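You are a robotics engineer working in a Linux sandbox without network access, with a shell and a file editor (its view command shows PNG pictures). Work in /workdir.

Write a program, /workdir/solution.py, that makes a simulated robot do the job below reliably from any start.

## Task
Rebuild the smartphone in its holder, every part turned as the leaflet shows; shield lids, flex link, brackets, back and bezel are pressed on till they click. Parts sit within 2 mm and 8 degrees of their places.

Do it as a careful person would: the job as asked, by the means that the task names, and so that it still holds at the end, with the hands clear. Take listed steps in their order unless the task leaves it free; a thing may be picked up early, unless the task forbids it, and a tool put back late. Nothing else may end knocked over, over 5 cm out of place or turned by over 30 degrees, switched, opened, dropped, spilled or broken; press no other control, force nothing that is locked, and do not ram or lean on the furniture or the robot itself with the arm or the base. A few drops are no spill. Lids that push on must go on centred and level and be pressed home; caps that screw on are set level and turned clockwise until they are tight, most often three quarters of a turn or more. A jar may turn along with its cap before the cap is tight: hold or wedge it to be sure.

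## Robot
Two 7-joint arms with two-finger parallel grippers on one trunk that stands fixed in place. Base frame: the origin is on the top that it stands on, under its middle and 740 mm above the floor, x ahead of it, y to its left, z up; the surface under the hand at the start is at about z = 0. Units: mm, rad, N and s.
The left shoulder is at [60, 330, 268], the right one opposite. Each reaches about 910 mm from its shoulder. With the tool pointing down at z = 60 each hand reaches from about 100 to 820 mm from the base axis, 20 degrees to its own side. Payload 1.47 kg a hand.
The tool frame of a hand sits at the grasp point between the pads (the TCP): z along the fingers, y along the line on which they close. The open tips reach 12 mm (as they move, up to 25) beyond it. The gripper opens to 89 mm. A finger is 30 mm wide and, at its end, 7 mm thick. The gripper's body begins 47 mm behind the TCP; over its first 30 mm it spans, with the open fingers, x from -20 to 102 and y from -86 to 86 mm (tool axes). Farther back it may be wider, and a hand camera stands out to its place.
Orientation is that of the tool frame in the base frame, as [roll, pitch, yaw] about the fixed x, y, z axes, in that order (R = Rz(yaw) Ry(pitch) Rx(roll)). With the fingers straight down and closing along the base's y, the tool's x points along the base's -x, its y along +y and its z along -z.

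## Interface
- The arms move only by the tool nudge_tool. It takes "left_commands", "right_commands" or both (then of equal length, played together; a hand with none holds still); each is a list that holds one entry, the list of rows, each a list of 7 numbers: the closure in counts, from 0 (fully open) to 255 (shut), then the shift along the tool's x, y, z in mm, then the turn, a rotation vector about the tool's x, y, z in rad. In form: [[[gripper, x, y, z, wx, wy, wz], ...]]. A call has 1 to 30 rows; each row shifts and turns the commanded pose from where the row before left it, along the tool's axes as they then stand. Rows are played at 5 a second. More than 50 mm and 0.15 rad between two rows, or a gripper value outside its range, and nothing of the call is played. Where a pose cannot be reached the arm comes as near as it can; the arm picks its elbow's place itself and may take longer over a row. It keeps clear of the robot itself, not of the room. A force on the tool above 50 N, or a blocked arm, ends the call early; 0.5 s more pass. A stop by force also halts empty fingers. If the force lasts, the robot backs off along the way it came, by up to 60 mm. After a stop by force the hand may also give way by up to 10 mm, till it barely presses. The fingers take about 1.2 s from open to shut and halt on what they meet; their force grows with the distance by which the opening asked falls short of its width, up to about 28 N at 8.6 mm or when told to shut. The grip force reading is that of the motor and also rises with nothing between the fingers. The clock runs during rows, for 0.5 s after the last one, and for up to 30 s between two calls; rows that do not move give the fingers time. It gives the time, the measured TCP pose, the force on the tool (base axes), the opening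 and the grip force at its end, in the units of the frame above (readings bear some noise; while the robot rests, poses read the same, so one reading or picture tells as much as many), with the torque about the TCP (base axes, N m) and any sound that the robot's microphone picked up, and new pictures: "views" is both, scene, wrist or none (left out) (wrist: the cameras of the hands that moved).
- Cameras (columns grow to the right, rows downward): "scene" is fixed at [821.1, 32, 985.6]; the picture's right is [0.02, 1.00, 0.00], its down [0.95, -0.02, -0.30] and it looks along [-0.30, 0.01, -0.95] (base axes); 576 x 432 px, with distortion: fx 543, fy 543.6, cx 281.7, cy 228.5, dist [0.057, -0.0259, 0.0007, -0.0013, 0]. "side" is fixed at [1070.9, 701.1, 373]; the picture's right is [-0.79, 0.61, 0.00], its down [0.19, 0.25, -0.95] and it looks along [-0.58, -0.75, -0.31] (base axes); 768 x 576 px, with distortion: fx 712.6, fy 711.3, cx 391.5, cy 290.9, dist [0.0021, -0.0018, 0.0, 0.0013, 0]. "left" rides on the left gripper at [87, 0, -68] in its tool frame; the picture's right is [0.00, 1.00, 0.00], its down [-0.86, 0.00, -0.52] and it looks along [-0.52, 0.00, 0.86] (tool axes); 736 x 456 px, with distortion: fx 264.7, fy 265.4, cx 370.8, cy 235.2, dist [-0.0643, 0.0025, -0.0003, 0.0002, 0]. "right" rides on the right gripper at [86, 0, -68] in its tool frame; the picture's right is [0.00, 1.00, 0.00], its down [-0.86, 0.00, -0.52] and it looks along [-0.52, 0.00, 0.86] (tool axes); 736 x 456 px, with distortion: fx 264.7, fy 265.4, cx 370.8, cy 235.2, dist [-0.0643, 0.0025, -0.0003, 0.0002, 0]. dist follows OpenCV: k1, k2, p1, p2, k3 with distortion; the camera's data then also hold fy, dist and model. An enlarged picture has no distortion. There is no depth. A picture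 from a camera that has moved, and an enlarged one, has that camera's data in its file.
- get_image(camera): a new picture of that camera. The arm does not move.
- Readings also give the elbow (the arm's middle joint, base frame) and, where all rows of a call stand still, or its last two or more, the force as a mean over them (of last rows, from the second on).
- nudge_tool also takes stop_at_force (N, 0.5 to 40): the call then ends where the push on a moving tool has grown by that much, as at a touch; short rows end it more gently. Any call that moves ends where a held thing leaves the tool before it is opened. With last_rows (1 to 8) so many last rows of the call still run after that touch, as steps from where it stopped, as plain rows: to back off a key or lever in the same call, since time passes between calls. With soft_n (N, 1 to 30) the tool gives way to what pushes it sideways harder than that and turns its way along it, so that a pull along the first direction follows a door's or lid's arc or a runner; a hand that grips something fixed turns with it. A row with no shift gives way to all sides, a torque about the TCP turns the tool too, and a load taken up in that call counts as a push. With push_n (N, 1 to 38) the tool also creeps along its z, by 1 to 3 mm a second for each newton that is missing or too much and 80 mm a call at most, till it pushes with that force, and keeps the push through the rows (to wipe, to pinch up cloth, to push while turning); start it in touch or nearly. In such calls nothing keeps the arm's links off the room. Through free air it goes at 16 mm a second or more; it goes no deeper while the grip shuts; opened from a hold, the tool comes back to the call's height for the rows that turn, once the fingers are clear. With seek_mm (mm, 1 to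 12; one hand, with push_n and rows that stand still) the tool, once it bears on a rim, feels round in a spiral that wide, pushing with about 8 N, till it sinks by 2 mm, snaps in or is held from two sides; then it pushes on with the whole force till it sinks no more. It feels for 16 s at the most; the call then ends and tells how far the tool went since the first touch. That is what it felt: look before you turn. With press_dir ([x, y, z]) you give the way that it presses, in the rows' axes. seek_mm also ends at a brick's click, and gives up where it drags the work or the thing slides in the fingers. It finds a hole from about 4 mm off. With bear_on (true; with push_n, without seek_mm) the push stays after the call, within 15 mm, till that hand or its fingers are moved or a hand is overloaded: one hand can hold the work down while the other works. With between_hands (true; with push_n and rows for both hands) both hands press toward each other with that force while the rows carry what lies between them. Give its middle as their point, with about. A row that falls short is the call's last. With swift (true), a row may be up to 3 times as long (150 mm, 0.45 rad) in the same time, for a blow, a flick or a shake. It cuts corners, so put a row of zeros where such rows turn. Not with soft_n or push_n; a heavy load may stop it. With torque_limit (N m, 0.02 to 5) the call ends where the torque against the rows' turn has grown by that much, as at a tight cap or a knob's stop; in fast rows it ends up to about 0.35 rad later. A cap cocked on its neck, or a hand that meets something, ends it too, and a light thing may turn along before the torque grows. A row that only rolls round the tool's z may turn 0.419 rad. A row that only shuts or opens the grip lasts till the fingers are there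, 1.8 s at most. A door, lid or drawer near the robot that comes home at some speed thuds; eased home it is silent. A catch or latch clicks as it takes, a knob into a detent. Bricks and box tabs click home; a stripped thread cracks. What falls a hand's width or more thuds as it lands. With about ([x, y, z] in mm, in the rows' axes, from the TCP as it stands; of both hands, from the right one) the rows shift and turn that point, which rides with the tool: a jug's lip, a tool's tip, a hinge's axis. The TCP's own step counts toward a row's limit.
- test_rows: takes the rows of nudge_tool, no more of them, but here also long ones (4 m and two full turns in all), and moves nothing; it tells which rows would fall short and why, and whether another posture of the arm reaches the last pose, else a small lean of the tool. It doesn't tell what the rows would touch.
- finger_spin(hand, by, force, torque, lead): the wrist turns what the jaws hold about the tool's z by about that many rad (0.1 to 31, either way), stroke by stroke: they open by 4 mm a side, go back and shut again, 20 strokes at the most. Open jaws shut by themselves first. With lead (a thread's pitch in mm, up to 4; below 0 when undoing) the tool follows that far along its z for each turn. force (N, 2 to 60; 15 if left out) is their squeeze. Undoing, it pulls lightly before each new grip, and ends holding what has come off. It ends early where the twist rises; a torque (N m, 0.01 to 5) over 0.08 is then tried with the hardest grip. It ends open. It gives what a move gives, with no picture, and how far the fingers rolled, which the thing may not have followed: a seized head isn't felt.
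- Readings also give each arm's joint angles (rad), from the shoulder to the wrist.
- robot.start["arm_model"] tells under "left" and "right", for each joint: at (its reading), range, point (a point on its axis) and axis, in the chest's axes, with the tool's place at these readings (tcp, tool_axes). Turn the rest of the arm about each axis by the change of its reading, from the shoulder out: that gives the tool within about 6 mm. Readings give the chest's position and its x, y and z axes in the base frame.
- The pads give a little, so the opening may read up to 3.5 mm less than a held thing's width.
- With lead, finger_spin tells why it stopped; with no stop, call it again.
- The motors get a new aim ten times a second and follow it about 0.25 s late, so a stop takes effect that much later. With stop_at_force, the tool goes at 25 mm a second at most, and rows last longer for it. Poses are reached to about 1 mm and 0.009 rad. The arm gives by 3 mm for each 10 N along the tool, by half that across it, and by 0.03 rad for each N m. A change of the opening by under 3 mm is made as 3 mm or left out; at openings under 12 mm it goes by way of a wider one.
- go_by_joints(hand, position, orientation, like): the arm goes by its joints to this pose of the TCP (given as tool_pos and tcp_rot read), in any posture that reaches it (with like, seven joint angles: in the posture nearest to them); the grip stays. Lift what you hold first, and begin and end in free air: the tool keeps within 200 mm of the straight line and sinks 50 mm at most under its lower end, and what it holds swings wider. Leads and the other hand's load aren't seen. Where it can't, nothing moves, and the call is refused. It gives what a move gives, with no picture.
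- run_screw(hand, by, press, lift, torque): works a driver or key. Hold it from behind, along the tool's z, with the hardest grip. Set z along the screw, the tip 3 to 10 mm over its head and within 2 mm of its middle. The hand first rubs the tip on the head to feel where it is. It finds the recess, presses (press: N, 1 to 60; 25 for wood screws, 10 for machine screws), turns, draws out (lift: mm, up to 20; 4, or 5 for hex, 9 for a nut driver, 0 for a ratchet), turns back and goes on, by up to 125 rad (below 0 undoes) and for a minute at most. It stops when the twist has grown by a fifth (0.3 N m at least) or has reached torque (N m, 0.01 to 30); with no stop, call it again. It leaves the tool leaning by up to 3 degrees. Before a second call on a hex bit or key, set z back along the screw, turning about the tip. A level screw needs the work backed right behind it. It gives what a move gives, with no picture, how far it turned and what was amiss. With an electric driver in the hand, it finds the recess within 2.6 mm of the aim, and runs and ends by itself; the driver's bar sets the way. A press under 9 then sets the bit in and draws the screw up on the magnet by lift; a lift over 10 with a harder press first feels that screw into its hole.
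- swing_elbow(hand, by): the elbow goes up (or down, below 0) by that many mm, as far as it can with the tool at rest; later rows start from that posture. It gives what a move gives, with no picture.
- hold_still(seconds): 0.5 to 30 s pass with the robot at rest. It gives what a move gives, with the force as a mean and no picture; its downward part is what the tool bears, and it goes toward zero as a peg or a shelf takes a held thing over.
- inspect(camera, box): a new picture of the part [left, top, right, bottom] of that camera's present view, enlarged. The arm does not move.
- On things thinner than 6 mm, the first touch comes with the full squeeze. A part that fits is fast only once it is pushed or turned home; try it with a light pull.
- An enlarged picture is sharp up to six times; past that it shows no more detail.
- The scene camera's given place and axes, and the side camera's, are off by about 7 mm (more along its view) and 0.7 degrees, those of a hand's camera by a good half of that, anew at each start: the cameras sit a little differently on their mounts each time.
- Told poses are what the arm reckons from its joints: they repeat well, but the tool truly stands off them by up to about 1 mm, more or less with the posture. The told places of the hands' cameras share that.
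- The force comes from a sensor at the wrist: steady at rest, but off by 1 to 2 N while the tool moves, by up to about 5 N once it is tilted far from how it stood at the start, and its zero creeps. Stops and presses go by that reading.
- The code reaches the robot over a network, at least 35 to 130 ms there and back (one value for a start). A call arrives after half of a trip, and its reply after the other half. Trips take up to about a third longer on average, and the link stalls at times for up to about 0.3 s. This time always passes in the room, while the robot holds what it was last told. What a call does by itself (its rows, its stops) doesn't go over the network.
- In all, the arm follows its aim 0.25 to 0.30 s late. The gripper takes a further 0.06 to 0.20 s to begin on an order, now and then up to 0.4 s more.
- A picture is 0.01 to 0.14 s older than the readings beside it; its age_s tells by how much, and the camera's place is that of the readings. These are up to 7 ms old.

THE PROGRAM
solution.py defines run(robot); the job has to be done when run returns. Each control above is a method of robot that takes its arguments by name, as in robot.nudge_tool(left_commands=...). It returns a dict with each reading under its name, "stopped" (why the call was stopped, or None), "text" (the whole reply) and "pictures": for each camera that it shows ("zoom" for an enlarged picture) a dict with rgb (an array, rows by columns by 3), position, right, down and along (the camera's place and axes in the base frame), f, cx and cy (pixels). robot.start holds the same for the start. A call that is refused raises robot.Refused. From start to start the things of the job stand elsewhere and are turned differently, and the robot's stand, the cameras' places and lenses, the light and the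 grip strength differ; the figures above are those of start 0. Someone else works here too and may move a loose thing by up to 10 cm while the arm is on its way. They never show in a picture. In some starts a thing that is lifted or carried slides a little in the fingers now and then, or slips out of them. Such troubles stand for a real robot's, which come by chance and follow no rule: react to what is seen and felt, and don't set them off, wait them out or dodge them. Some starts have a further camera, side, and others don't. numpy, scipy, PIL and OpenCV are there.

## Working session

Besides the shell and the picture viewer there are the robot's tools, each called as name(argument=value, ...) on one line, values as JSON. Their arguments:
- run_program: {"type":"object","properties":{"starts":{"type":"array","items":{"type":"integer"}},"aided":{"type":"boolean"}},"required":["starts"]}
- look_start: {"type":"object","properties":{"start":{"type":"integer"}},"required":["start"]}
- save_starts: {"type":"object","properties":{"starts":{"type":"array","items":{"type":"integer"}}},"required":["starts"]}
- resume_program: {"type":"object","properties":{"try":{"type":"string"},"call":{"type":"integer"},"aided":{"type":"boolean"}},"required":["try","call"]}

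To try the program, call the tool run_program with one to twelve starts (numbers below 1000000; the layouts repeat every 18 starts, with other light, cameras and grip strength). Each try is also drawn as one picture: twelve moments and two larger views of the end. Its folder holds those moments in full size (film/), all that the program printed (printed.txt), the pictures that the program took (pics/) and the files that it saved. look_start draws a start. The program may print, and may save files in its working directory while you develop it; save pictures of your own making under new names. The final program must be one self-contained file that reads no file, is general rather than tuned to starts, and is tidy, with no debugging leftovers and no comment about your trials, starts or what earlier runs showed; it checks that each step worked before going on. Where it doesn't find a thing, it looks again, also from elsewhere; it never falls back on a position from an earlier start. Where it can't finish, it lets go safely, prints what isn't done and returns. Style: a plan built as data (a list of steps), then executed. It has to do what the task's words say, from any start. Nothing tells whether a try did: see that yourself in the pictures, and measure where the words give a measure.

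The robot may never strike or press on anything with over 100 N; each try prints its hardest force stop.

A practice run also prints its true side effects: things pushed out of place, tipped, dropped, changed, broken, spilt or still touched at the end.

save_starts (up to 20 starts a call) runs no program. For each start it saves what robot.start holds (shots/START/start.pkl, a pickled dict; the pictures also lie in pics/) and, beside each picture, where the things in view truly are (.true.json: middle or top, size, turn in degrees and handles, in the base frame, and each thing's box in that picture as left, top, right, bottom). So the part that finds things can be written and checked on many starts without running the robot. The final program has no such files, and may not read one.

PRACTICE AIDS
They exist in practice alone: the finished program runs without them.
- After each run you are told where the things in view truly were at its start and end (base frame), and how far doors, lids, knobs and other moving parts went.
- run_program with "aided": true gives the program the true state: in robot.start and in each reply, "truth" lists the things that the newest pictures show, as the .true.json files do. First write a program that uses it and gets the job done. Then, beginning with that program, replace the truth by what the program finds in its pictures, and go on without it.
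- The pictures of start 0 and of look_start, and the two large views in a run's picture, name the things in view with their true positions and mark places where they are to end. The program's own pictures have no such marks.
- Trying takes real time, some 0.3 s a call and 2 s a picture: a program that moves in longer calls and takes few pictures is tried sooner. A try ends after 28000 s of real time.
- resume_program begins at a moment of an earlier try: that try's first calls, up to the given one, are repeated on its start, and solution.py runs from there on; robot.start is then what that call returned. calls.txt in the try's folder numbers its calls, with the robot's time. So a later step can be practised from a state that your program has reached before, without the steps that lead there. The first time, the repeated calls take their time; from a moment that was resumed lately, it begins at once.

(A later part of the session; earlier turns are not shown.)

```bash
cd /workdir; cat src/d_arm.py
```

```text
# ---------------------------------------------------------------- an arm and its hand

DOWN = np.diag([-1.0, 1.0, -1.0])
FULL_WIDTH, TIP_THICKNESS, WRIST_LENGTH, REACH = 88.8, 5.7, 247.0, 705.0
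ANGLE_STEP = np.radians(0.5)
SWIVELS = (0, -0.3, -0.6, 0.3, -0.9, 0.6, -1.2)
SAFE_HEIGHT, SAFE_ROOM = 52.0, 18.0


def tip_length(width):
    """How far the finger tips reach beyond the TCP; the fingers swing on 55 mm links."""
    return np.sqrt(55 ** 2 - (width / 2 - 8.94) ** 2) - 30.04


def upright(x, y, z, yaw, pitch=0.0):
    """A tool pose with the fingers down; at yaw 0 the camera is on the robot's side, and pitch lowers it."""
    return Pose((x, y, z), turn(yaw * Z) @ DOWN @ turn(-pitch * Y))


def heading(tool):
    return np.arctan2(-tool.R[0, 1], tool.R[1, 1])


def lowest(tool):
    """The height of the hand's lowest point."""
    return min(tool([(-16, 0, 25), (16, 0, 25)])[:, 2].min(), np.min(tool(HAND[:, :3])[:, 2] - HAND[:, 3]))


def raised(tool):
    """The pose, lifted where needed to clear everything on the table."""
    return tool.moved(max(0, SAFE_HEIGHT - lowest(tool)) * Z)


def finger_blocks(tool, width):
    tip = tip_length(width)
    return [block(tool, (-x, s * (width / 2 + y0), tip - z0), (x, s * (width / 2 + y1), tip - z1))
            for s in SIGNS for x, y0, y1, z0, z1 in ((15, 0, 7, 0, 45), (8, 7, 13, 7.5, 45), (12, 0, 28, 40, 70))]


def finger_soles(width, spread_by=0.0):
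    """Points on the lower faces of the fingers and their ribs (tool axes), swept as they open by spread_by."""
    faces = [(16, 0, 7, 0), (8, 7, 13, 7.5), (16, 0, 7, 8), (16, 0, 7, 16)]
    return np.array([(x, s * (width / 2 + y), tip_length(width) - up)
                     for s in SIGNS for half, near, far, up in faces for x in np.linspace(-half, half, 21)
                     for y in np.linspace(near, far + spread_by / 2, 6 if up < 8 else 2)])


def nearest_on(line, pose):
    """The pose on a chain of rows that is nearest to the given one."""
    between = [a.moved(t * (b.p - a.p), t * rotvec_of(b.R @ a.R.T))
               for a, b in zip(line, line[1:]) for t in np.linspace(0, 1, 41)]
    return min(between, key=lambda q: np.linalg.norm(q.p - pose.p) + 30 * np.linalg.norm(q.R - pose.R))


class Arm:
    """One arm: keeps the commanded pose, plans its moves, and takes pictures with the hand's camera."""

    def __init__(self, robot, side):
        self.robot, self.side, self.reply = robot, side, robot.start
        self.chain = Chain(robot.start, side)
        self.shoulder, self.sign = self.chain.shoulder, self.chain.sign
        self.aim, self.closure, self.heard = self.pose, 0, False
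        self.lens = robot.start["pictures"][side]
        axes = Rotation.from_matrix(np.column_stack([self.lens[k] for k in ("right", "down", "along")]))
        self.camera = self.pose.inv @ Pose(self.lens["position"], axes.as_matrix())
        self.zoom, self.tip_error = 1.0, 0.0
        self.leaflet = None

    def read(self, name):
        return np.array(self.reply[f"{self.side}_{name}"], float)

    @property
    def pose(self):
        return Pose(self.read("tool_pos"), Rotation.from_euler("xyz", self.read("tcp_rot")).as_matrix())

    @property
    def width(self):
        return float(self.read("width"))

    @property
    def holding(self):
        return self.read("grip_force") > 6 and self.width > 2

    @property
    def tip_height(self):
        return self.pose((0, 0, tip_length(self.width) + self.tip_error))[2]

    def outward(self, place):
        """The yaw at which the last joint is in the middle of its range, with the camera on the far side."""
        return np.arctan2(*(place - self.shoulder)[1::-1]) + np.pi

    def stretch(self, tool):
        """By how many mm a tool pose lies beyond the arm's reach."""
        return np.linalg.norm(tool((0, 0, -WRIST_LENGTH)) - self.shoulder) - REACH

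    def crowding(self, joints):
        """A cost for coming near the leaflet."""
        return (max(0, SAFE_ROOM - self.chain.room(joints, self.leaflet)) / 10) ** 2 if self.leaflet else 0.0

    def postures(self, tool):
        """The joint angles that reach a tool pose on the arm's own side of the table, each after its cost."""
        stretch = self.stretch(tool)
        for swivel in SWIVELS if stretch < 0 and tool.p[1] * self.sign > -220 else ():
            joints = self.chain.solve(tool, swivel)
            if joints is not None and self.chain.under_wrist(joints) > SAFE_HEIGHT:
                yield (self.crowding(joints) + 0.3 * abs(swivel) + max(0, abs(joints[6]) - 2.1) ** 2
                       + max(0, stretch + 60) / 100), joints

    def strain(self, tool):
        """The cost of the best posture for a tool pose; it is infinite out of reach."""
        best = np.inf
        for cost, joints in self.postures(tool):
            best = min(best, cost)
            if not self.crowding(joints):
                break
        return best

    def route(self, start, end):
        """The cost and the stops of a way between two postures that neither sags nor brushes the leaflet."""
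        floor = min(SAFE_HEIGHT, *(lowest(self.chain.tool(q)) for q in (start, end))) - 4
        back, middle = np.array([0, -0.12, 0, 0, 0, 0.12, 0]), (start + end) / 2
        shoulder_first = np.r_[end[0], start[1:]]
        found = []
        for vias in ([], [middle + back], [middle + 2 * back], [middle + 3.5 * back],
                     [start + 3 * back, end + 3 * back], [shoulder_first + back]):
            stops = [start, *vias, end]
            line = [a + t * (b - a) for a, b in zip(stops, stops[1:]) for t in np.arange(1, 11) / 10]
            sag = max(0, floor - min(min(lowest(self.chain.tool(q)), self.chain.under_wrist(q)) for q in line))
            found.append((max(map(self.crowding, line)) + sag + 0.2 * len(vias), stops[1:]))
            if found[-1][0] <= self.crowding(end) + 0.4:
                break
        return min(found, key=lambda item: item[0])

    def jump(self, goal, low):
        """Go by the joints to the goal, in a posture that also suits the pose low that is to follow."""
        start, ways = self.read("joint angles"), []
        for cost, joints in sorted(self.postures(low), key=lambda item: item[0]):
            end = self.chain.solve(goal, joints[2])
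            if end is not None and (len(ways) < 2 or cost < min(way[0] for way in ways)):
                detour, stops = self.route(start, end)
                ways.append((cost + detour, stops))
        for _, stops in sorted(ways, key=lambda way: way[0]):
            if _ > 1.5: log('   jump cost', round(_, 1), stops, goal.p)  # DEV
            try:
                for joints in stops:
                    tool = goal if joints is stops[-1] else self.chain.tool(joints)
                    self.note(self.robot.go_by_joints(
                        hand=self.side, position=tool.p.tolist(), like=joints.tolist(),
                        orientation=Rotation.from_matrix(tool.R).as_euler("xyz").tolist()))
                    self.aim = self.pose if self.reply["stopped"] else tool
                    if self.reply["stopped"]:
                        return False
                if np.abs(self.read("joint angles") - joints).max() > 0.25: log('   posture off', self.read("joint angles"), joints)  # DEV
                return True
            except self.robot.Refused:
                log('   refused', sys.exc_info()[1], start, stops)  # DEV
                continue
        raise Setback(f"the {self.side} arm has no way there")

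    def travel(self, goal, low=None):
        """Go up to a height that clears everything, across, and down to the goal."""
        start, end = raised(self.aim), raised(goal)
        if np.linalg.norm(end.p - start.p) < 45 and np.linalg.norm(end.R - start.R) < 0.3:
            arrived = self.go(start, end, goal, still=2)
        else:
            arrived = ((start.p[2] - self.aim.p[2] < 1 or self.go(start, still=0))
                       and self.jump(end, low or goal) and self.go(goal, still=2))
        if not arrived:
            raise Setback(f"the {self.side} arm was stopped: {self.reply['stopped']}")

    def note(self, reply):
        self.reply = reply
        self.heard |= "snap" in reply["text"]
        odd(reply)  # DEV

    def play(self, poses=(), still=1, **options):
        """Go through the poses, one row each, and rest; tells whether all rows were played."""
        poses = [*poses] or [self.aim]
        poses += poses[-1:] * still
        for i in range(0, len(poses), 30):
            rows, line = [], [self.aim, *poses[i:i + 30]]
            for pose in poses[i:i + 30]:
                step, self.aim = self.aim.inv @ pose, pose
                rows.append([self.closure, *step.p.tolist(), *rotvec_of(step.R).tolist()])
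            self.note(self.robot.nudge_tool(**{f"{self.side}_commands": [rows]}, **options))
            if self.reply["stopped"]:
                self.aim = self.pose if "now the measured" in self.reply["text"] else nearest_on(line, self.pose)
                return False
        return True

    def go(self, *goals, stride=30.0, still=1, **options):
        """Go in straight lines through the goals."""
        poses = []
        for start, goal in zip((self.aim, *goals), goals):
            shift, rotvec = goal.p - start.p, rotvec_of(goal.R @ start.R.T)
            count = np.ceil(max(np.linalg.norm(shift) / stride, np.linalg.norm(rotvec) / 0.14) - 1e-6)
            poses += [start.moved(t * shift, t * rotvec) for t in np.arange(1, count + 1) / max(count, 1)]
        return self.play(poses, still, **options)

    def rise(self, by):
        return self.go(self.aim.moved(by * Z), still=2)

    def feel(self, by, force=2.5, stride=2.0):
        """Go down till something is met, and stay in touch with it; tells whether anything was."""
        if self.go(self.aim.moved(-by * Z), stride=stride, still=0, stop_at_force=force):
            return False
        self.rise(-1)
        return True

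    def set_opening(self, width):
        """Takes effect with the next rows."""
        self.closure = int(np.clip(round(255 * (1 - width / FULL_WIDTH)), 0, 255))

    def grip(self, width):
        """Move the fingers to an opening and let them come to rest."""
        self.set_opening(width)
        self.play(still=0)
        self.play(still=2)

    def viewpoint(self, target, yaw, distance, slant, pitch=0.0):
        """A tool pose within reach whose camera sees the target, slant rad ahead of straight down."""
        tool = upright(0, 0, 0, yaw, pitch)
        sight = turn(yaw * Z) @ (np.sin(slant), 0, -np.cos(slant))
        tool = raised(tool.moved(target - distance * sight - (tool @ self.camera).p))
        while self.stretch(tool) > -15:
            tool = tool.moved(5 * unit((self.shoulder - tool.p) * (1, 1, 0)))
        return tool

    def face(self, target, yaws, distance, slant, pitch=0.0):
        """Go to a viewpoint at the first of the yaws that comes easily."""
        tools = [self.viewpoint(target, yaw, distance, slant, pitch) for yaw in yaws]
        self.travel(tools[np.argmin([self.strain(tool) + 0.25 * rank for rank, tool in enumerate(tools)])])

    def look(self, points, margin=10.0):
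        """An enlarged picture of the room around the points."""
        q = (self.pose @ self.camera).inv(np.atleast_2d(points))
        pixels = (self.lens["cx"], self.lens["cy"]) + self.lens["f"] * q[:, :2] / np.maximum(q[:, 2:], 10)
        size = np.array(self.lens["rgb"].shape[1::-1])
        need = np.ptp(pixels, axis=0) + 2 * margin * self.lens["f"] / max(q[:, 2].min(), 10)
        half = size / 2 * np.clip(np.max(need / size), 1 / 6, 1)
        middle = np.clip((pixels.min(0) + pixels.max(0)) / 2, half, size - half)
        box = [int(round(v)) for v in (*(middle - half), *(middle + half))]
        picture = self.robot.inspect(camera=self.side, box=box)["pictures"]["zoom"]
        return View(picture, self.pose, self.camera, self.zoom, finger_blocks(self.pose, self.width))

    def look_at(self, shape, pose, margin=12.0):
        return self.look(shape.bounds(pose).corners(), margin)
```

```bash
cd /workdir; cat src/e_sight.py src/f_grasp.py
```

```text
# ---------------------------------------------------------------- finding things in pictures

def edge_field(image, floor):
    """The direction of the edges at each pixel, as the doubled angle's cosine and sine; faint ones count for less."""
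    gx, gy = (cv2.Sobel(image, cv2.CV_32F, *d, scale=1 / 8) for d in ((1, 0), (0, 1)))
    tensor = cv2.GaussianBlur(np.dstack([np.sum(gy * gy - gx * gx, 2), -np.sum(2 * gx * gy, 2)]), (0, 0), 0.6)
    return tensor / (np.linalg.norm(tensor, axis=2, keepdims=True) + floor)


def doubled(direction):
    angle = 2 * np.arctan2(direction[..., 1], direction[..., 0])
    return np.stack([np.cos(angle), np.sin(angle)], -1)


class Plan:
    """A piece of a view, redrawn as seen from above on the level of its middle."""

    def __init__(self, view, middle, half, pitch):
        self.view, self.middle, self.pitch = view, np.array(middle, float), pitch
        self.count = (np.broadcast_to(half, 2) / pitch).astype(int)
        x, y = np.meshgrid(*((np.arange(-2 * n, 2 * n + 2) - 0.5) * pitch / 2 for n in self.count))
        pixels = view.project(self.middle + np.dstack([x, y, 0 * x]))
        image = cv2.resize(np.sqrt(view.sample(pixels) + 10), None, fx=0.5, fy=0.5, interpolation=cv2.INTER_AREA)
        self.image = cv2.GaussianBlur(image, (0, 0), 0.6)
        self.seen = view.inside(pixels[::2, ::2]) & ~view.hidden(pixels[::2, ::2])
        self.field = edge_field(self.image, 0.06) * self.seen[..., None]

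    def place(self, cell):
        return self.middle + np.array([*(cell - self.count) * self.pitch, 0])

    def match(self, shape, pose):
        """How well the edges of the shape, turned and raised as in pose, suit each place of the plan."""
        pose = pose.moved((self.middle - pose(shape.middle)) * (1, 1, 0))
        eye = self.view.pose.p
        index, points, _ = shape.contour(pose.inv(eye))
        ends = [pose(points + t * shape.along[index]) for t in (0, 0.1)]
        a, b = (eye + (e - eye) * (self.middle[2] - eye[2]) / (e[:, 2:] - eye[2]) for e in ends)
        cells = np.round((a - self.middle)[:, :2] / self.pitch).astype(int)
        half = np.abs(cells).max(0)
        kernel = np.zeros((2 * half[1] + 1, 2 * half[0] + 1, 2), np.float32)
        np.add.at(kernel, tuple((cells + half).T[::-1]), doubled(b - a) / len(a))
        padded = cv2.copyMakeBorder(self.field, half[1], half[1], half[0], half[0], cv2.BORDER_CONSTANT)
        return cv2.matchTemplate(padded, kernel, cv2.TM_CCORR), pose

    def search(self, shape, poses, keep=2):
        """The best matches among the poses, each shifted anywhere in the plan, as (score, pose)."""
        found = []
        for pose in poses:
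            scores, pose = self.match(shape, pose)
            for _ in range(keep):
                _, score, _, cell = cv2.minMaxLoc(scores)
                found.append((score, pose.moved(self.place(cell) - self.middle)))
                cv2.circle(scores, cell, 5, -1, -1)
        return sorted(found, key=lambda item: -item[0])

    def shows(self, colour):
        return np.sum(likeness(colour, self.image[self.seen] ** 2 - 10) > 0.5) > 10

    def spots(self):
        """Places where edges of several directions lie close together, as round a small thing."""
        field = edge_field(self.image, 0.4) * self.seen[..., None]
        mass = cv2.GaussianBlur(np.linalg.norm(field, axis=2), (0, 0), 6.5)
        mass -= np.linalg.norm(cv2.GaussianBlur(field, (0, 0), 6.5), axis=2)
        peaks = (mass > 0.1) & (mass == cv2.dilate(mass, np.ones((9, 9))))
        return [self.place(cell[::-1]) for cell in np.argwhere(peaks)]

    def bare(self, step):
        """Places on the bare mat, each with its distance from the nearest edge of anything."""
        mat = likeness("white", self.image.reshape(-1, 3) ** 2 - 10).reshape(self.seen.shape) > 0.4
        plain = mat & self.seen & (np.linalg.norm(edge_field(self.image, 0.4), axis=2) < 0.15)
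        room = cv2.distanceTransform(np.pad(plain, 1).astype(np.uint8), cv2.DIST_L2, 5)[1:-1, 1:-1] * self.pitch
        cells = step * np.argwhere(room[::step, ::step] > 18)
        return [(self.place(cell[::-1]), room[tuple(cell)]) for cell in cells]

    def clutter(self, own):
        """A map (0 or 1) of the things with sharp edges, other than the block own; shadows are too soft to count."""
        eye, corners = self.view.pose.p, own.corners()
        shadow = eye + (corners - eye) * (self.middle[2] - eye[2]) / (corners[:, 2:] - eye[2])
        outline = cv2.convexHull(np.round((shadow - self.middle)[:, :2] / self.pitch + self.count).astype(np.int32))
        fine, coarse = (cv2.GaussianBlur(self.image.mean(2), (0, 0), mm / self.pitch) for mm in (0.4, 1))
        edges = ((np.abs(fine - coarse) > 0.16) & self.seen).astype(np.uint8)
        cv2.fillConvexPoly(edges, outline, 0)
        cv2.polylines(edges, [outline], True, 0, int(6 / self.pitch))
        edges = cv2.morphologyEx(edges, cv2.MORPH_OPEN, np.ones((2, 2)))
        return cv2.morphologyEx(edges, cv2.MORPH_CLOSE, np.ones((int(7 / self.pitch) + 1,) * 2))

    def sample(self, chart, points):
        cells = np.round((points - self.middle)[:, :2] / self.pitch + self.count).astype(int)
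        return chart[tuple(np.clip(cells, 0, 2 * self.count).T[::-1])]


@dataclass(eq=False)
class Sighting:
    """Where a part seems to lie, and how well (0 to 1) the pictures bear that out."""
    part: Part
    pose: Pose
    score: float

    @property
    def middle(self):
        return self.pose(self.part.shape.middle)

    def covers(self, place):
        return self.part.shape.bounds(self.pose).distance((*place[:2], self.middle[2])) < 2

    def rivals(self, other):
        return apart(self.middle, other.middle) < 7 or self.covers(other.middle) or other.covers(self.middle)


def sort_out(sightings):
    """The best sighting of each part, with no two of them in one place."""
    chosen = {}
    for sighting in sorted(sightings, key=lambda s: -s.score):
        if sighting.part not in chosen and not any(map(sighting.rivals, chosen.values())):
            chosen[sighting.part] = sighting
    return chosen


def attitudes(part, step, leans):
    """The turns in which a part may lie, tipped by each of the leans."""
    axes = {1: (X, Y, -X, -Y), 2: (X, Y), 4: (X,)}[part.turns]
    for lean in leans:
        level = lean in (0, np.pi)
        for axis in axes[:1] if level else axes:
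            for yaw in spread(2 * np.pi / (part.turns if level else 1), step):
                yield turn(yaw * Z) @ turn(lean * axis)


def best_depth(views, shape, pose, blocks):
    """Slide a pose along the first view's line of sight to where the other views see it too."""
    sight = views[0].pose.p - pose(shape.middle)
    poses = [pose.moved(sight * rise / sight[2]) for rise in np.arange(-14, 14.1, 0.7)]

    def support(view, q):
        index, points, _ = shape.contour(pose.inv(view.pose.p))
        a, b = (view.project(q(points + t * shape.along[index])) for t in (0, 0.1))
        field = cv2.remap(view.field, a[None].astype(np.float32), None, cv2.INTER_LINEAR)[0]
        return np.mean(np.sum(field * doubled(b - a), 1))

    return max(poses, key=lambda q: sum(support(view, q) for view in views[1:]))


def recognise(views, part, middle, half, leans=(0,), blocks=(), tries=2):
    """The best sightings of a part whose middle lies within half of the given one."""
    shape = part.shape
    pitch = float(np.clip(shape.radius / 28, 0.4, 2))
    plan = Plan(views[0], middle + shape.size[2] / 2 * Z, np.add(half, shape.radius), pitch)
    if not all(plan.shows(piece.colour) for piece in shape.pieces[:1 if any(leans) else 3] if piece.colour):
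        return []
    turns = attitudes(part, min(2.6 * pitch / shape.radius, 0.2), leans)
    matches = plan.search(shape, [Pose(middle - R @ shape.middle, R) for R in turns])
    matches = [(score * colour_score(views[:1], shape, pose), pose) for score, pose in matches[:15 * tries]]
    starts, found = [], []
    for score, pose in sorted(matches, key=lambda item: -item[0]):
        if score > 0.15 and len(starts) < tries and all(
                np.linalg.norm(pose.p - q.p) + shape.radius * np.linalg.norm(pose.R - q.R) > 8 * pitch for q in starts):
            starts.append(pose)
    for pose in starts:
        lean = 0.2 if any(leans) else 0.005
        pose = best_depth(views, shape, pose, blocks) if views[1:] else pose
        pose, score = fit(views, shape, pose, (3, 3, 3, lean, lean, 0.2), blocks=blocks)
        shown = max(view.sees(pose(shape.point), blocks, 0).mean() for view in views)
        found.append(Sighting(part, pose, score * min(1, shown / 0.55) * colour_score(views, shape, pose, blocks) ** 0.7))
    return sorted(found, key=lambda sighting: -sighting.score)


def search_near(view, shape, pose, within, pitch=0.4):
    """The pose, shifted sideways by up to within to where the view shows the shape best."""
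    level = pose(shape.middle) + shape.size[2] / 2 * Z
    return Plan(view, level, shape.radius + within, pitch).search(shape, [pose], 1)[0]


def find_sheet(view):
    """The leaflet, which leans back between the robot and the mat."""
    shifts = np.array([(x, y, 0) for x in range(220, 400, 6) for y in range(-360, 361, 6)])
    found = []
    for yaw in np.arange(-0.3, 0.31, 0.025):
        pose = flat(0, 0, 0, yaw) @ SHEET_LEAN
        a, b = (view.project(pose(SHEET.point + t * SHEET.along) + shifts[:, None]) for t in (0, 1))
        field = cv2.remap(view.field, a.astype(np.float32), None, cv2.INTER_LINEAR)
        scores = np.sum(field * doubled(b - a), 2).mean(1)
        found.append((scores.max(), pose.moved(shifts[scores.argmax()])))
    return fit([view], SHEET, max(found, key=lambda item: item[0])[1], (10, 10, 3, 0.01, 0.01, 0.05))


def find_frame_near(view, guess, riders=()):
    """The frame's pose as one view has it, whose camera may be a centimetre off its told place."""
    found = [Plan(view, guess.p + dz * Z, 130, 1.0).search(HOLDER, [guess.moved(dz * Z)], 1)[0]
             for dz in range(-12, 13, 3)]
    tries = sorted(found, key=lambda item: -item[0])[:3]
    return max((fit([view], FRAME, pose, (5, 5, 5, 0.02, 0.02, 0.05), (8, 5, 3, 2, 1.5), riders=riders)
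                for _, pose in tries), key=lambda item: item[1])


def solve_camera(arm, frame, edges):
    """Set where the hand's camera truly sits from views of the frame's edges; gives the frame's pose."""
    def misses(x):
        for e in edges:
            e.view.correct(arm.camera @ Pose(x[6:9], turn(x[9:12])), 1 + x[12])
        return np.concatenate([e.misses(frame.moved(x[:3] + own, x[3:6]))
                               for e, own in zip(edges, x[13:].reshape(-1, 3))])

    x = np.zeros(13 + 3 * len(edges))
    for scale in (5, 2, 0.5, 0.3):
        x = solve(misses, x, np.concatenate([e.weight * e.trust for e in edges]),
                  lambda y: np.r_[y[6:9] / 10, y[12] / 0.003, y[13:] / 0.1], scale)
    arm.camera, arm.zoom = arm.camera @ Pose(x[6:9], turn(x[9:12])), 1 + x[12]
    return frame.moved(x[:3], x[3:6])


# ---------------------------------------------------------------- choosing grasps

PICK_GAP, RELEASE_GAP, SQUEEZE = 5.0, 3.0, 2.0
STEEPEST = 1.25


@dataclass
class Grasp:
    """How the hand holds a part: the tool's pose in the part's axes, and where the part is then taken."""
    tool: Pose
    width: float
    cost: float
    gap: float = PICK_GAP
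    spare: float = 0.6      # how much higher the fingers may stay
    seat: Pose = None       # None: the part is only set aside
    lift: float = 0.0       # how far above its seat the fingers come to rest on something
    floor: float = 0.0      # how far above its seat they have to stay, lest they upset a neighbour
    pitch: float = 0.0      # how far the hand tips as it sets it aside


def seat_grasps(part, blocks, tippy):
    """The grasps on a part that lies flat, rated by how far the fingers let it go in (frame axes)."""
    body = part.body
    for side in part.sides:
        width = (body.h, body.w)[side % 2]
        for offset in np.arange(-10.5, 11, 1.5) if width + PICK_GAP < FULL_WIDTH else ():
            tool = upright(body.x, body.y, body.z1 - part.depth + tip_length(width), side * np.pi / 2)
            tool = tool @ Pose((offset, 0, 0))
            soles = tool(finger_soles(width, RELEASE_GAP))
            for seat in part.seats():
                lift = max(0.0, -headroom(seat(soles), blocks, 0.3))
                floor = 1.2 - headroom(seat(soles), tippy, 0.3)
                height = max(lift, floor, part.rim - 1.4)
                room = min((b.distance(seat(soles) + height * Z).min() for b in tippy), default=np.inf)
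                cost = 0.003 * offset ** 2 + height + max(0, 2 - room)
                yield Grasp(tool, width, cost, seat=seat, lift=lift, floor=floor)


def rough_grasps(part, pose):
    """The grasps that bring a part, however it lies, to a bare place and a step nearer to lying flat.

    A part on its side or back is taken at the fingers' corner, so that the tipped hand can set it down.
    """
    body = part.body
    corners = block(pose, (body.x - body.w / 2, body.y - body.h / 2, body.z0),
                    (body.x + body.w / 2, body.y + body.h / 2, body.z1)).corners()
    middle, up = corners.mean(0), pose.R[:, 2]
    for side in part.sides:
        axis, width = pose.R @ turn(side * np.pi / 2 * Z) @ Y, (body.h, body.w)[side % 2]
        if abs(axis[2]) > 0.5 or width + PICK_GAP > FULL_WIDTH:
            continue
        top = corners[:, 2].max() - abs(axis[2]) * width
        depth = max(part.depth, 0.6 * (top - corners[:, 2].min()))
        tool = upright(*middle[:2], top - depth + tip_length(width), np.arctan2(-axis[0], axis[1]))
        lean = np.arctan2(up @ tool.R[:, 0], up[2])
        gap = np.ptp(corners @ tool.R[:, 1]) - width + PICK_GAP
        cost = 3 * abs(axis[2]) + (up[2] < -0.5) * (width < max(body.w, body.h))
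        if abs(lean) < 0.87:
            options = [(offset, 0.0) for offset in np.arange(-12, 12.1, 1.5)]
        else:
            options = [(offset, STEEPEST) for offset in (10, 11.5)] if not -2.6 < lean < 0 else []
        for offset, pitch in options:
            yield Grasp(pose.inv @ tool @ Pose((offset, 0, 0)), width, cost + 0.004 * offset ** 2, gap,
                        spare=depth - min(part.depth, 3.5) + 0.6, pitch=pitch)


def presses_on(top, blocks):
    """Poses of the shut fingers on the spot top, each with the room that is left over other things."""
    for side in range(4):
        for offset in (0, -4, 4, -8, 8):
            tool = upright(top[0], top[1], top[2] + tip_length(0), side * np.pi / 2) @ Pose((offset, 0, 0))
            yield tool, min(headroom(tool(finger_soles(0)), blocks, 0.7), 0.8) - 0.02 * abs(offset)


def strokes_on(part, pose, blocks):
    """Sideways strokes of the shut fingers that push a part back over its seat: merit, start and end (frame axes)."""
    seat = min(part.seats(), key=partial(part.misfit, pose))
    for box, side in itertools.product(part.shape.boxes[:part.ends], range(4)):
        tool = seat @ upright(box.x, box.y, tip_length(0), side * np.pi / 2)
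        corners = pose([(box.x + i * box.w / 2, box.y + j * box.h / 2, box.z1) for i in SIGNS for j in SIGNS])
        reach, half = tool.inv(corners)[:, 1], (box.h, box.w)[side % 2] / 2
        overhang, edge = reach.max() - half, corners[np.argsort(reach)[2:], 2].mean() - seat.p[2]
        for offset in np.arange(-12, 12.1, 3):
            end = tool @ Pose((offset, half + TIP_THICKNESS, 0))
            start = end @ Pose((0, max(overhang, 0) + 2, 0))
            soles = np.vstack([each(finger_soles(0)) for each in (start, end)])
            lift = max(edge - 4.5, 0.3 - headroom(soles, blocks, 0.3))
            need = np.clip(overhang, 0, 2) + 0.1 * overhang + edge - box.z1
            merit = need + np.interp(edge - lift, (0.3, 1, 3.5), (-3, 0, 0.8)) - 0.02 * abs(offset)
            yield merit, start.moved(lift * Z), end.moved(lift * Z)


def swept(tool, grasp, points):
    """Which of the points lie under the open fingers."""
    x, y, _ = np.abs(tool.inv(points)).T
    return (x < 17.5) & (y > grasp.width / 2 - 1) & (y < (grasp.width + grasp.gap) / 2 + 8.5)


def best_step(tool, held, goal, part):
    """The step that brings a held part nearest to its goal, and the error that remains.

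    The arm moves by whole millimetres and half degrees, so a slight lean makes up the fractions.
    """
    corners = part.corners()
    level = np.round(rotvec_of(goal.R @ (tool @ held).R.T) / ANGLE_STEP)
    steps = []
    for lean in itertools.product(range(-3, 4), range(-3, 4), range(-1, 2)):
        rotvec = (level + lean) * ANGLE_STEP
        pose = tool.moved(0, rotvec) @ held
        shift = np.round(goal.p - pose.p)
        errors = goal.inv(pose(corners) + shift) - corners
        error = np.abs(errors[:, :2]).max()
        steps.append((error + 0.15 * np.ptp(errors[:, 2]), error, shift, rotvec))
    return min(steps, key=lambda step: step[0])[1:]
```

```bash
cd /workdir; cat src/g_bench.py src/h_stock.py
```

```text
# ---------------------------------------------------------------- the bench: arms, leaflet and holder

STATIONS = (110, -110, 330, -330, 550, -550)
OTHER_STATIONS = (10, 220, -220, 440, -440)
NEAR, FAR, STRIP = 270, 730, 110


class Bench:
    """Knows where the holder stands and what is in it. One arm works at a time, and the other is parked."""

    def __init__(self, robot):
        self.arms = [Arm(robot, side) for side in ("left", "right")]
        self.arm, self.parked = self.arms[0], set()
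        self.frames, self.seated = {}, []

    @property
    def frame(self):
        """The frame's pose, as the working arm has it."""
        return self.frames[self.arm]

    @property
    def mat(self):
        return self.frame.p[2] - FRAME_HEIGHT

    @property
    def riders(self):
        return [(part.shape, Pose(part.seat)) for part in self.seated]

    @property
    def other(self):
        return next(arm for arm in self.arms if arm is not self.arm)

    @property
    def tippy(self):
        return [part.shape.bounds(Pose(part.seat)) for part in self.seated if part.tippy]

    def built(self, frame=Pose(), without=None):
        return FRAME.blocks(frame) + [b for part in self.seated if part is not without
                                      for b in part.shape.blocks(frame @ Pose(part.seat))]

    def on_holder(self, place, margin=0):
        return np.all(np.abs(self.frame.inv(place)[:2]) < FRAME.size[:2] / 2 + margin)

    def use(self, arm):
        for other in self.arms:
            if other is not arm:
                self.park(other)
        self.parked.discard(arm)
        self.arm = arm
        return arm

    def arm_for(self, y):
        """The working arm if that line of the table suits it, else the other."""
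        return self.use(self.arm if y * self.arm.sign > -60 else self.other)

    def park(self, arm):
        if arm not in self.parked:
            arm.travel(upright(360, 480 * arm.sign, 360, np.pi + 0.4 * arm.sign))
            self.parked.add(arm)

    def overview(self, y, reach):
        """A picture of the strip of table across y, from high above."""
        arm = self.arm
        arm.set_opening(FULL_WIDTH)
        arm.face(np.array([(NEAR + FAR) / 2, y, 0]), np.pi + arm.sign * np.pi / 2 * np.array(SIGNS), 300, 0, -0.33)
        return arm.look([(x, y + s * reach, 0) for x in (NEAR, FAR) for s in SIGNS], 0)

    def find_leaflet(self):
        """Learn where the leaflet stands, which the arms have to keep clear of."""
        arm = self.arm
        for x, y, z in ((330, 130, 450), (380, 220, 480), (380, 150, 400)):
            arm.travel(upright(x, y, z, np.pi, 0.25))
            view = arm.look([(250, side, height) for side in (-400, 600) for height in (0, 300)])
            sheet, score = find_sheet(view)
            log('leaflet', fmt(sheet), round(score, 2)); keep('leaf', view, P=sheet)  # DEV
            if score > 0.5:
                for each in self.arms:
                    each.leaflet = block(sheet, (-210, -155, -8), (210, 148.5, 0))
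                return
        raise Setback("the leaflet was not found")

    def find_holder(self):
        arm = self.use(self.arm)
        for y in arm.sign * np.array([80, -120, 280, 0]):
            plan = Plan(self.overview(y, 200), ((NEAR + FAR) / 2, y, FRAME_HEIGHT + 4), (280, 240), 1.6)
            guess = plan.search(HOLDER, [flat(*plan.middle, yaw) for yaw in spread(2 * np.pi, 0.04)], 1)[0][1]
            arm.face(guess.p, arm.outward(guess.p) + np.array([0, -1, 1]), 230, 0.1)
            view = arm.look_at(FRAME, guess, 25)
            frame, score = max((find_frame_near(view, guess.moved(0, yaw * Z), self.riders) for yaw in (0, np.pi)),
                               key=lambda item: item[1])
            log('holder', fmt(guess), fmt(frame), round(score, 2)); keep('holder', view, F=frame)  # DEV
            if score > 0.65:
                self.frames = self.frames or dict.fromkeys(self.arms, flat(*guess.p, frame.yaw))
                return self.note_frame(frame)
        raise Setback("the holder was not found")

    def note_frame(self, seen):
        """The holder is loose: follow its slide over the mat."""
        slide = flat(*seen.p[:2], 0, seen.yaw) @ flat(*self.frame.p[:2], 0, self.frame.yaw).inv
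        self.frames = {arm: slide @ frame for arm, frame in self.frames.items()}

    def sight_frame(self, view, blocks=()):
        """The frame's exact pose in a close view, or None where the holder has gone."""
        def fitted(start):
            return fit([view], FRAME, start, (1, 1, 0.06, 0.001, 0.001, 0.003), (9, 5, 2.5, 1.5), blocks, self.riders)

        frame, score = fitted(self.frame)
        if score < 0.7:
            starts = (self.frame @ flat(x, y, 0) for x in (-1.5, 0, 1.5) for y in (-1.5, 0, 1.5))
            frame, score = max(map(fitted, starts), key=lambda item: item[1])
        if apart(frame.p, self.frame.p) > 0.8:
            frame, score = fitted(Pose((*frame.p[:2], self.frame.p[2]), frame.R))
        log('   frame', frame.p - self.frame.p, round(np.degrees(wrap(frame.yaw - self.frame.yaw)), 2), round(score, 2))  # DEV
        if score < 0.5:
            keep('noframe', view, F=frame)  # DEV
            return None
        self.note_frame(frame)
        return frame

    def tied(self, view, blocks=()):
        """The view in the frame's axes, or None where the holder has gone."""
        frame = self.sight_frame(view, blocks)
        return frame and view.relative_to(frame)

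    def examine(self, part=None):
        """Views of a part's seat, or of the whole frame, from aslant and from straight above (frame axes)."""
        arm = self.use(self.arm)
        shape, seat = (part or BACK).shape, Pose((part or BACK).seat)
        arm.set_opening(FULL_WIDTH)
        for _ in range(2):
            place, views = self.frame @ seat, []
            yaws = heading(arm.aim) + np.array([0, 1, -1, 2]) * np.pi / 2 if part else place.yaw + np.array([0, np.pi])
            for slant in (0.55, 0):
                arm.face(place(shape.middle), yaws, 140 + shape.radius / 3, slant)
                views.append(self.tied(arm.look_at(shape, place, 35 - shape.radius / 4), shape.blocks(place) if part else ()))
                if views[-1]: keep('after' if part else 'review', views[-1], part=(part or BACK).name, P=seat)  # DEV
            if all(views):
                return views
            self.find_holder()
        raise Setback("the holder keeps moving")

    def sight_seat(self, views, part):
        """How far a part is from its seat, as the views have it; infinite where it does not show there."""
        blocks, found = self.built(without=part), []
        for shift in (0 * Z, *(2 * sign * axis + Z for axis in (X, Y) for sign in SIGNS)):
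            seen, score = fit(views, part.shape, Pose(part.seat + shift), (1, 1, 1, 0.1, 0.1, 0.1), (9, 5, 3, 2, 1.5), blocks)
            found.append((score * colour_score(views, part.shape, seen, blocks) ** 0.7 - 0.08 * shift.any(), seen))
        score, seen = max(found, key=lambda item: item[0])
        log('  seat', part.name, fmt(Pose(part.seat).inv @ seen), round(part.offset(seen), 2), round(score, 2))  # DEV
        return part.offset(seen) if score > 0.35 else np.inf

    def displaced(self):
        """The parts that lie loose and uncovered in the frame and have left their seats."""
        views = self.examine()
        loose = [part for part in self.seated if not part.clicks and views[-1].sees(
            part.corners() + part.seat + part.shape.size[2] * Z, self.built(without=part)).mean() > 0.6]
        return [part for part in loose if self.sight_seat(views, part) > 1.15]

    def calibrate(self, side):
        """Learn where a hand's camera sits by looking at the frame from all round, and where its tips end."""
        arm = self.use(next(arm for arm in self.arms if arm.side == side))
        stations = [(-2.4, 0.3, 0.55, 170), (-1.9, 0, 0.7, 135), (-1.3, -0.35, -0.1, 150), (-0.6, 0, 0.25, 230),
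                    (0.1, 0, 0.7, 130), (0.7, 0.3, 0.55, 190), (1.3, -0.35, -0.1, 150), (2.2, 0, 0.7, 135)]
        arm.set_opening(FULL_WIDTH)
        edges = []
        for wrist, pitch, slant, distance in stations:
            tools = (arm.viewpoint(self.frame.p, arm.outward(self.frame.p) + wrist, distance, s, pitch)
                     for s in (slant, slant - 0.3, slant + 0.3))
            tool = next((tool for tool in tools if arm.strain(tool) < 2.5), None)
            if tool:
                arm.travel(tool)
                view = arm.look_at(FRAME, self.frame)
                seen, score = find_frame_near(view, self.frame)
                log('  cal view', seen.p - self.frame.p, round(score, 2))  # DEV
                if score > 0.7 and apart(seen.p, self.frame.p) < 18:
                    edges.append(find_edges(view, FRAME, seen, 1.5))
        if len(edges) < 5:
            self.find_holder()
            raise Setback(f"the {side} camera saw too little of the frame")
        self.frames[arm] = solve_camera(arm, self.frame, edges)
        log('cal', fmt(self.frame), arm.camera.p, arm.zoom, len(edges))  # DEV

    def gauge_tips(self):
        """Touch the frame, to learn where the finger tips are in the camera's pictures."""
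        arm = self.arm
        arm.set_opening(0)
        arm.travel(min((self.frame @ upright(14, -14, tip_length(0) + 4, k * np.pi / 2) for k in (1, 3)), key=arm.strain))
        touched = arm.feel(7, stride=1)
        frame = self.sight_frame(arm.look_at(FRAME, self.frame))
        tips = arm.pose((0, 0, tip_length(0)))
        arm.set_opening(10)
        arm.rise(20)
        if not (touched and frame):
            self.find_holder()
            raise Setback("the finger tips missed the frame")
        arm.tip_error = frame.inv(tips)[2]
        log('tip error', arm.tip_error)  # DEV


# ---------------------------------------------------------------- the loose parts

LIKELY, SURE = 0.3, 0.5


def odd_leans(part):
    return (0.2,) if part.large else (0.3, 0.65, np.pi / 2, np.pi)


class Stock:
    """Finds the loose parts: a survey from high above gives leads, and a close look settles each of them."""

    def __init__(self, bench):
        self.bench = bench
        self.leads, self.spots, self.bare, self.stands = [], [], [], {}

    @property
    def wanted(self):
        return [part for part in PARTS if part not in self.bench.seated]

    def blocks(self, without):
        return [b for part, lead in sort_out(self.leads).items() if part is not without and lead.score > SURE
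                for b in part.shape.blocks(lead.pose)]

    def expect(self, part, pose):
        """The part has been taken from where it lay and should now be about there."""
        self.leads = [lead for lead in self.leads if lead.part is not part] + [Sighting(part, pose, 0.9)]

    def clear(self, sighting):
        """Forget what was seen where the sighting is."""
        self.leads = [lead for lead in self.leads if not lead.rivals(sighting)]
        self.spots = [(place, view) for place, view in self.spots if not sighting.covers(place)]

    def survey(self, y):
        """Note the large parts, the small things and the bare places in the strip of table across y."""
        bench = self.bench
        arm = bench.use(bench.arms[int(y < 0)])
        view = bench.overview(y, STRIP + 30)
        middle, half = np.array([(NEAR + FAR) / 2, y, bench.mat]), np.array([(FAR - NEAR) / 2, STRIP + 5])
        self.leads = [lead for lead in self.leads if abs(lead.middle[1] - y) > STRIP - 10]
        self.spots, self.bare = ([item for item in items if abs(item[0][1] - y) > STRIP] for items in (self.spots, self.bare))
        for part in self.wanted:
            if part.large:
                self.leads += recognise([view], part, middle + (STAND_HEIGHT + part.shape.middle[2]) * Z, half - (20, 0))
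        plan = Plan(view, middle + 4 * Z, half + 25, 1.0)
        self.bare += [(place, room) for place, room in plan.bare(12) if abs(place[1] - y) <= STRIP]
        large = [lead for lead in sort_out(self.leads).values() if lead.part.large and lead.score > 0.65]
        places = [place for place in plan.spots() if np.all(np.abs(place - middle)[:2] < half)
                  and not bench.on_holder(place) and not any(lead.covers(place) for lead in large)
                  and (arm.leaflet.pose.inv(place)[2] > 0 or arm.leaflet.distance(place) > 100)]
        places.sort(key=lambda place: place[1])
        keep('over', view, y=y, spots=np.array(places), bare=self.bare)  # DEV
        while places:
            group = places[:1]
            for place in sorted(places[1:], key=lambda other: apart(other, group[0])):
                if np.all(np.ptp([*group, place], axis=0)[:2] < (135, 70)):
                    group.append(place)
            places = [place for place in places if not any(place is member for member in group)]
            zoom = arm.look(group, 22)
            keep('zoom', zoom, y=y, spots=np.array(group))  # DEV
            self.spots += [(place, zoom) for place in group]
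            self.leads += [lead for place in group for part in self.wanted if not part.large
                           for lead in self.guess(part, place, zoom, (0,))]
        self.leads = [lead for lead in self.leads if lead.score > LIKELY]
        log('survey', y, len(self.spots), [(l.part.name[:9], l.middle[:2].round(), round(l.score, 2)) for l in sort_out(self.leads).values() if abs(l.middle[1] - y) < 115])  # DEV

    def guess(self, part, place, view, leans):
        """Leads for a part at a spot, on the mat or, if it is of the kind that comes on one, on a stand."""
        height = self.bench.mat + STAND_HEIGHT * (part.clicks or part.turns == 1) + part.shape.middle[2]
        return recognise([view], part, np.array([*place[:2], height]), max(12, part.shape.radius), leans)

    def survey_holder(self, part):
        """Look for a part that has come to lie on the holder."""
        bench, frame = self.bench, self.bench.frame
        arm = bench.use(bench.arm)
        arm.set_opening(FULL_WIDTH)
        arm.face(frame.p, arm.outward(frame.p) + np.array([0, -1, 1]), 200, 0)
        view = arm.look_at(FRAME, frame, 20)
        keep('onholder', view)  # DEV
        for height in (-11, 4):
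            for leans in ((0,), odd_leans(part)):
                self.leads += recognise([view], part, frame.p + height * Z, 110, leans, tries=4)

    def seek(self, part):
        """The part's sighting from near by and the views behind it; looks ever farther afield."""
        last = max((lead for lead in self.leads if lead.part is part), key=lambda lead: lead.score, default=None)
        y = last.middle[1] if last else self.bench.frame.p[1]
        lines = [line for stations in (STATIONS, OTHER_STATIONS) for line in sorted(stations, key=lambda s: abs(s - y))]
        searches = [partial(self.survey, line) for line in (np.clip(y, -550, 550), *lines)]
        searches.insert(0 if last and self.bench.on_holder(last.middle, 10) else 1, partial(self.survey_holder, part))
        tried = []
        found = self.follow(part, SURE, 1 if last and last.score > 0.65 else 3)
        if not (found or last and last.score > 0.65):
            found = self.follow_odd(part, tried)
        for search in searches:
            if not found:
                search()
                found = self.follow(part, SURE) or self.follow_odd(part, tried)
        if not found:
            raise Setback("it was not found")
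        return found

    def follow_odd(self, part, tried):
        """Try the spots that nothing else explains for the part lying askew."""
        known = [lead for lead in sort_out(self.leads).values() if lead.score > 0.65]
        for place, view in self.spots:
            if not any(place is other for other in tried) and not any(lead.covers(place) for lead in known):
                tried.append(place)
                self.leads += self.guess(part, place, view, odd_leans(part))
        return self.follow(part, LIKELY)

    def follow(self, part, least, count=3):
        """Look closely at the part's best leads."""
        def promise(lead):
            rival = max((other.score for other in self.leads if other.part is not part and other.rivals(lead)), default=0)
            return lead.score - max(0, rival - lead.score)

        for _ in range(count):
            lead = max((lead for lead in self.leads if lead.part is part), key=promise, default=None)
            if not lead or promise(lead) < least:
                return None
            found = self.close_up(lead)
            if found:
                return found

    def close_up(self, lead):
        """Settle what lies at a lead; gives the sighting and the views if it is the lead's part."""
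        bench, part, place = self.bench, lead.part, lead.middle
        arm = bench.arm_for(place[1])
        arm.set_opening(min(FULL_WIDTH, 30 + part.shape.radius))
        rivals = {part} | {other.part for other in self.leads if other.rivals(lead) and other.score > 0.4}
        seated = [Sighting(each, bench.frame @ Pose(each.seat), 1) for each in bench.seated]
        blocks = bench.built(bench.frame) if bench.on_holder(place, 30) else []
        yaws = arm.outward(place) + np.array([0, 0.8, -0.8, 1.6, -1.6, 2.4, -2.4])
        views, found = [], []
        for spin, slant, leans in ((0, 0, None), (0, 0.55, (0,)), (1.2, 0.55, (0, *odd_leans(part)))):
            arm.face(place, yaws, 140 + 40 * slant + part.shape.radius, slant)
            views.append(arm.look([place], part.shape.radius + 25))
            keep('close', views[-1], part=part.name, P=lead.pose)  # DEV
            if leans:
                found = [sighting for each in rivals for lean in leans
                         for sighting in recognise(views, each, place, 14, (lean,), blocks)
                         if not any(np.linalg.norm(sighting.middle - s.middle) < 3 for s in seated)]
                face_up = {s.part for s in found if s.pose.tilt < 1 and s.score > SURE}
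                found = sort_out(Sighting(s.part, s.pose, s.score - 0.08 * (s.pose.tilt > 0.03)) for s in found
                                 if s.pose.tilt < 2.4 or s.part not in face_up)
                log('  close', part.name, place, [(s.part.name[:9], s.middle, round(np.degrees(s.pose.tilt)), round(s.score, 2)) for s in found.values()])  # DEV
                if part in found and found[part].score > 0.72:
                    break
            now = arm.outward(place) + wrap(heading(arm.aim) - arm.outward(place))
            yaws = now + (np.array([1.2, -1.2, 0.7, -0.7]) if leans else np.array([0, 0.8, -0.8, 1.6, -1.6]))
        self.leads = [other for other in self.leads if other.part is not part or not other.rivals(lead)]
        for sighting in found.values():
            if sighting.score > SURE:
                self.clear(sighting)
                self.leads.append(Sighting(sighting.part, sighting.pose, sighting.score + 0.3))
        return (found[part], views) if part in found and found[part].score > SURE else None

    def bare_places(self, part, near):
        """Places where the part can be set down, the best first."""
        others = self.blocks(part) + FRAME.blocks(self.bench.frame)
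        need = part.shape.radius + 28
        rated = [(max(0, need - min(room, *(b.distance(place) for b in others))) / 4 + apart(place, near) / 150, place)
                 for place, room in self.bare]
        return sorted(rated, key=lambda item: item[0])
```

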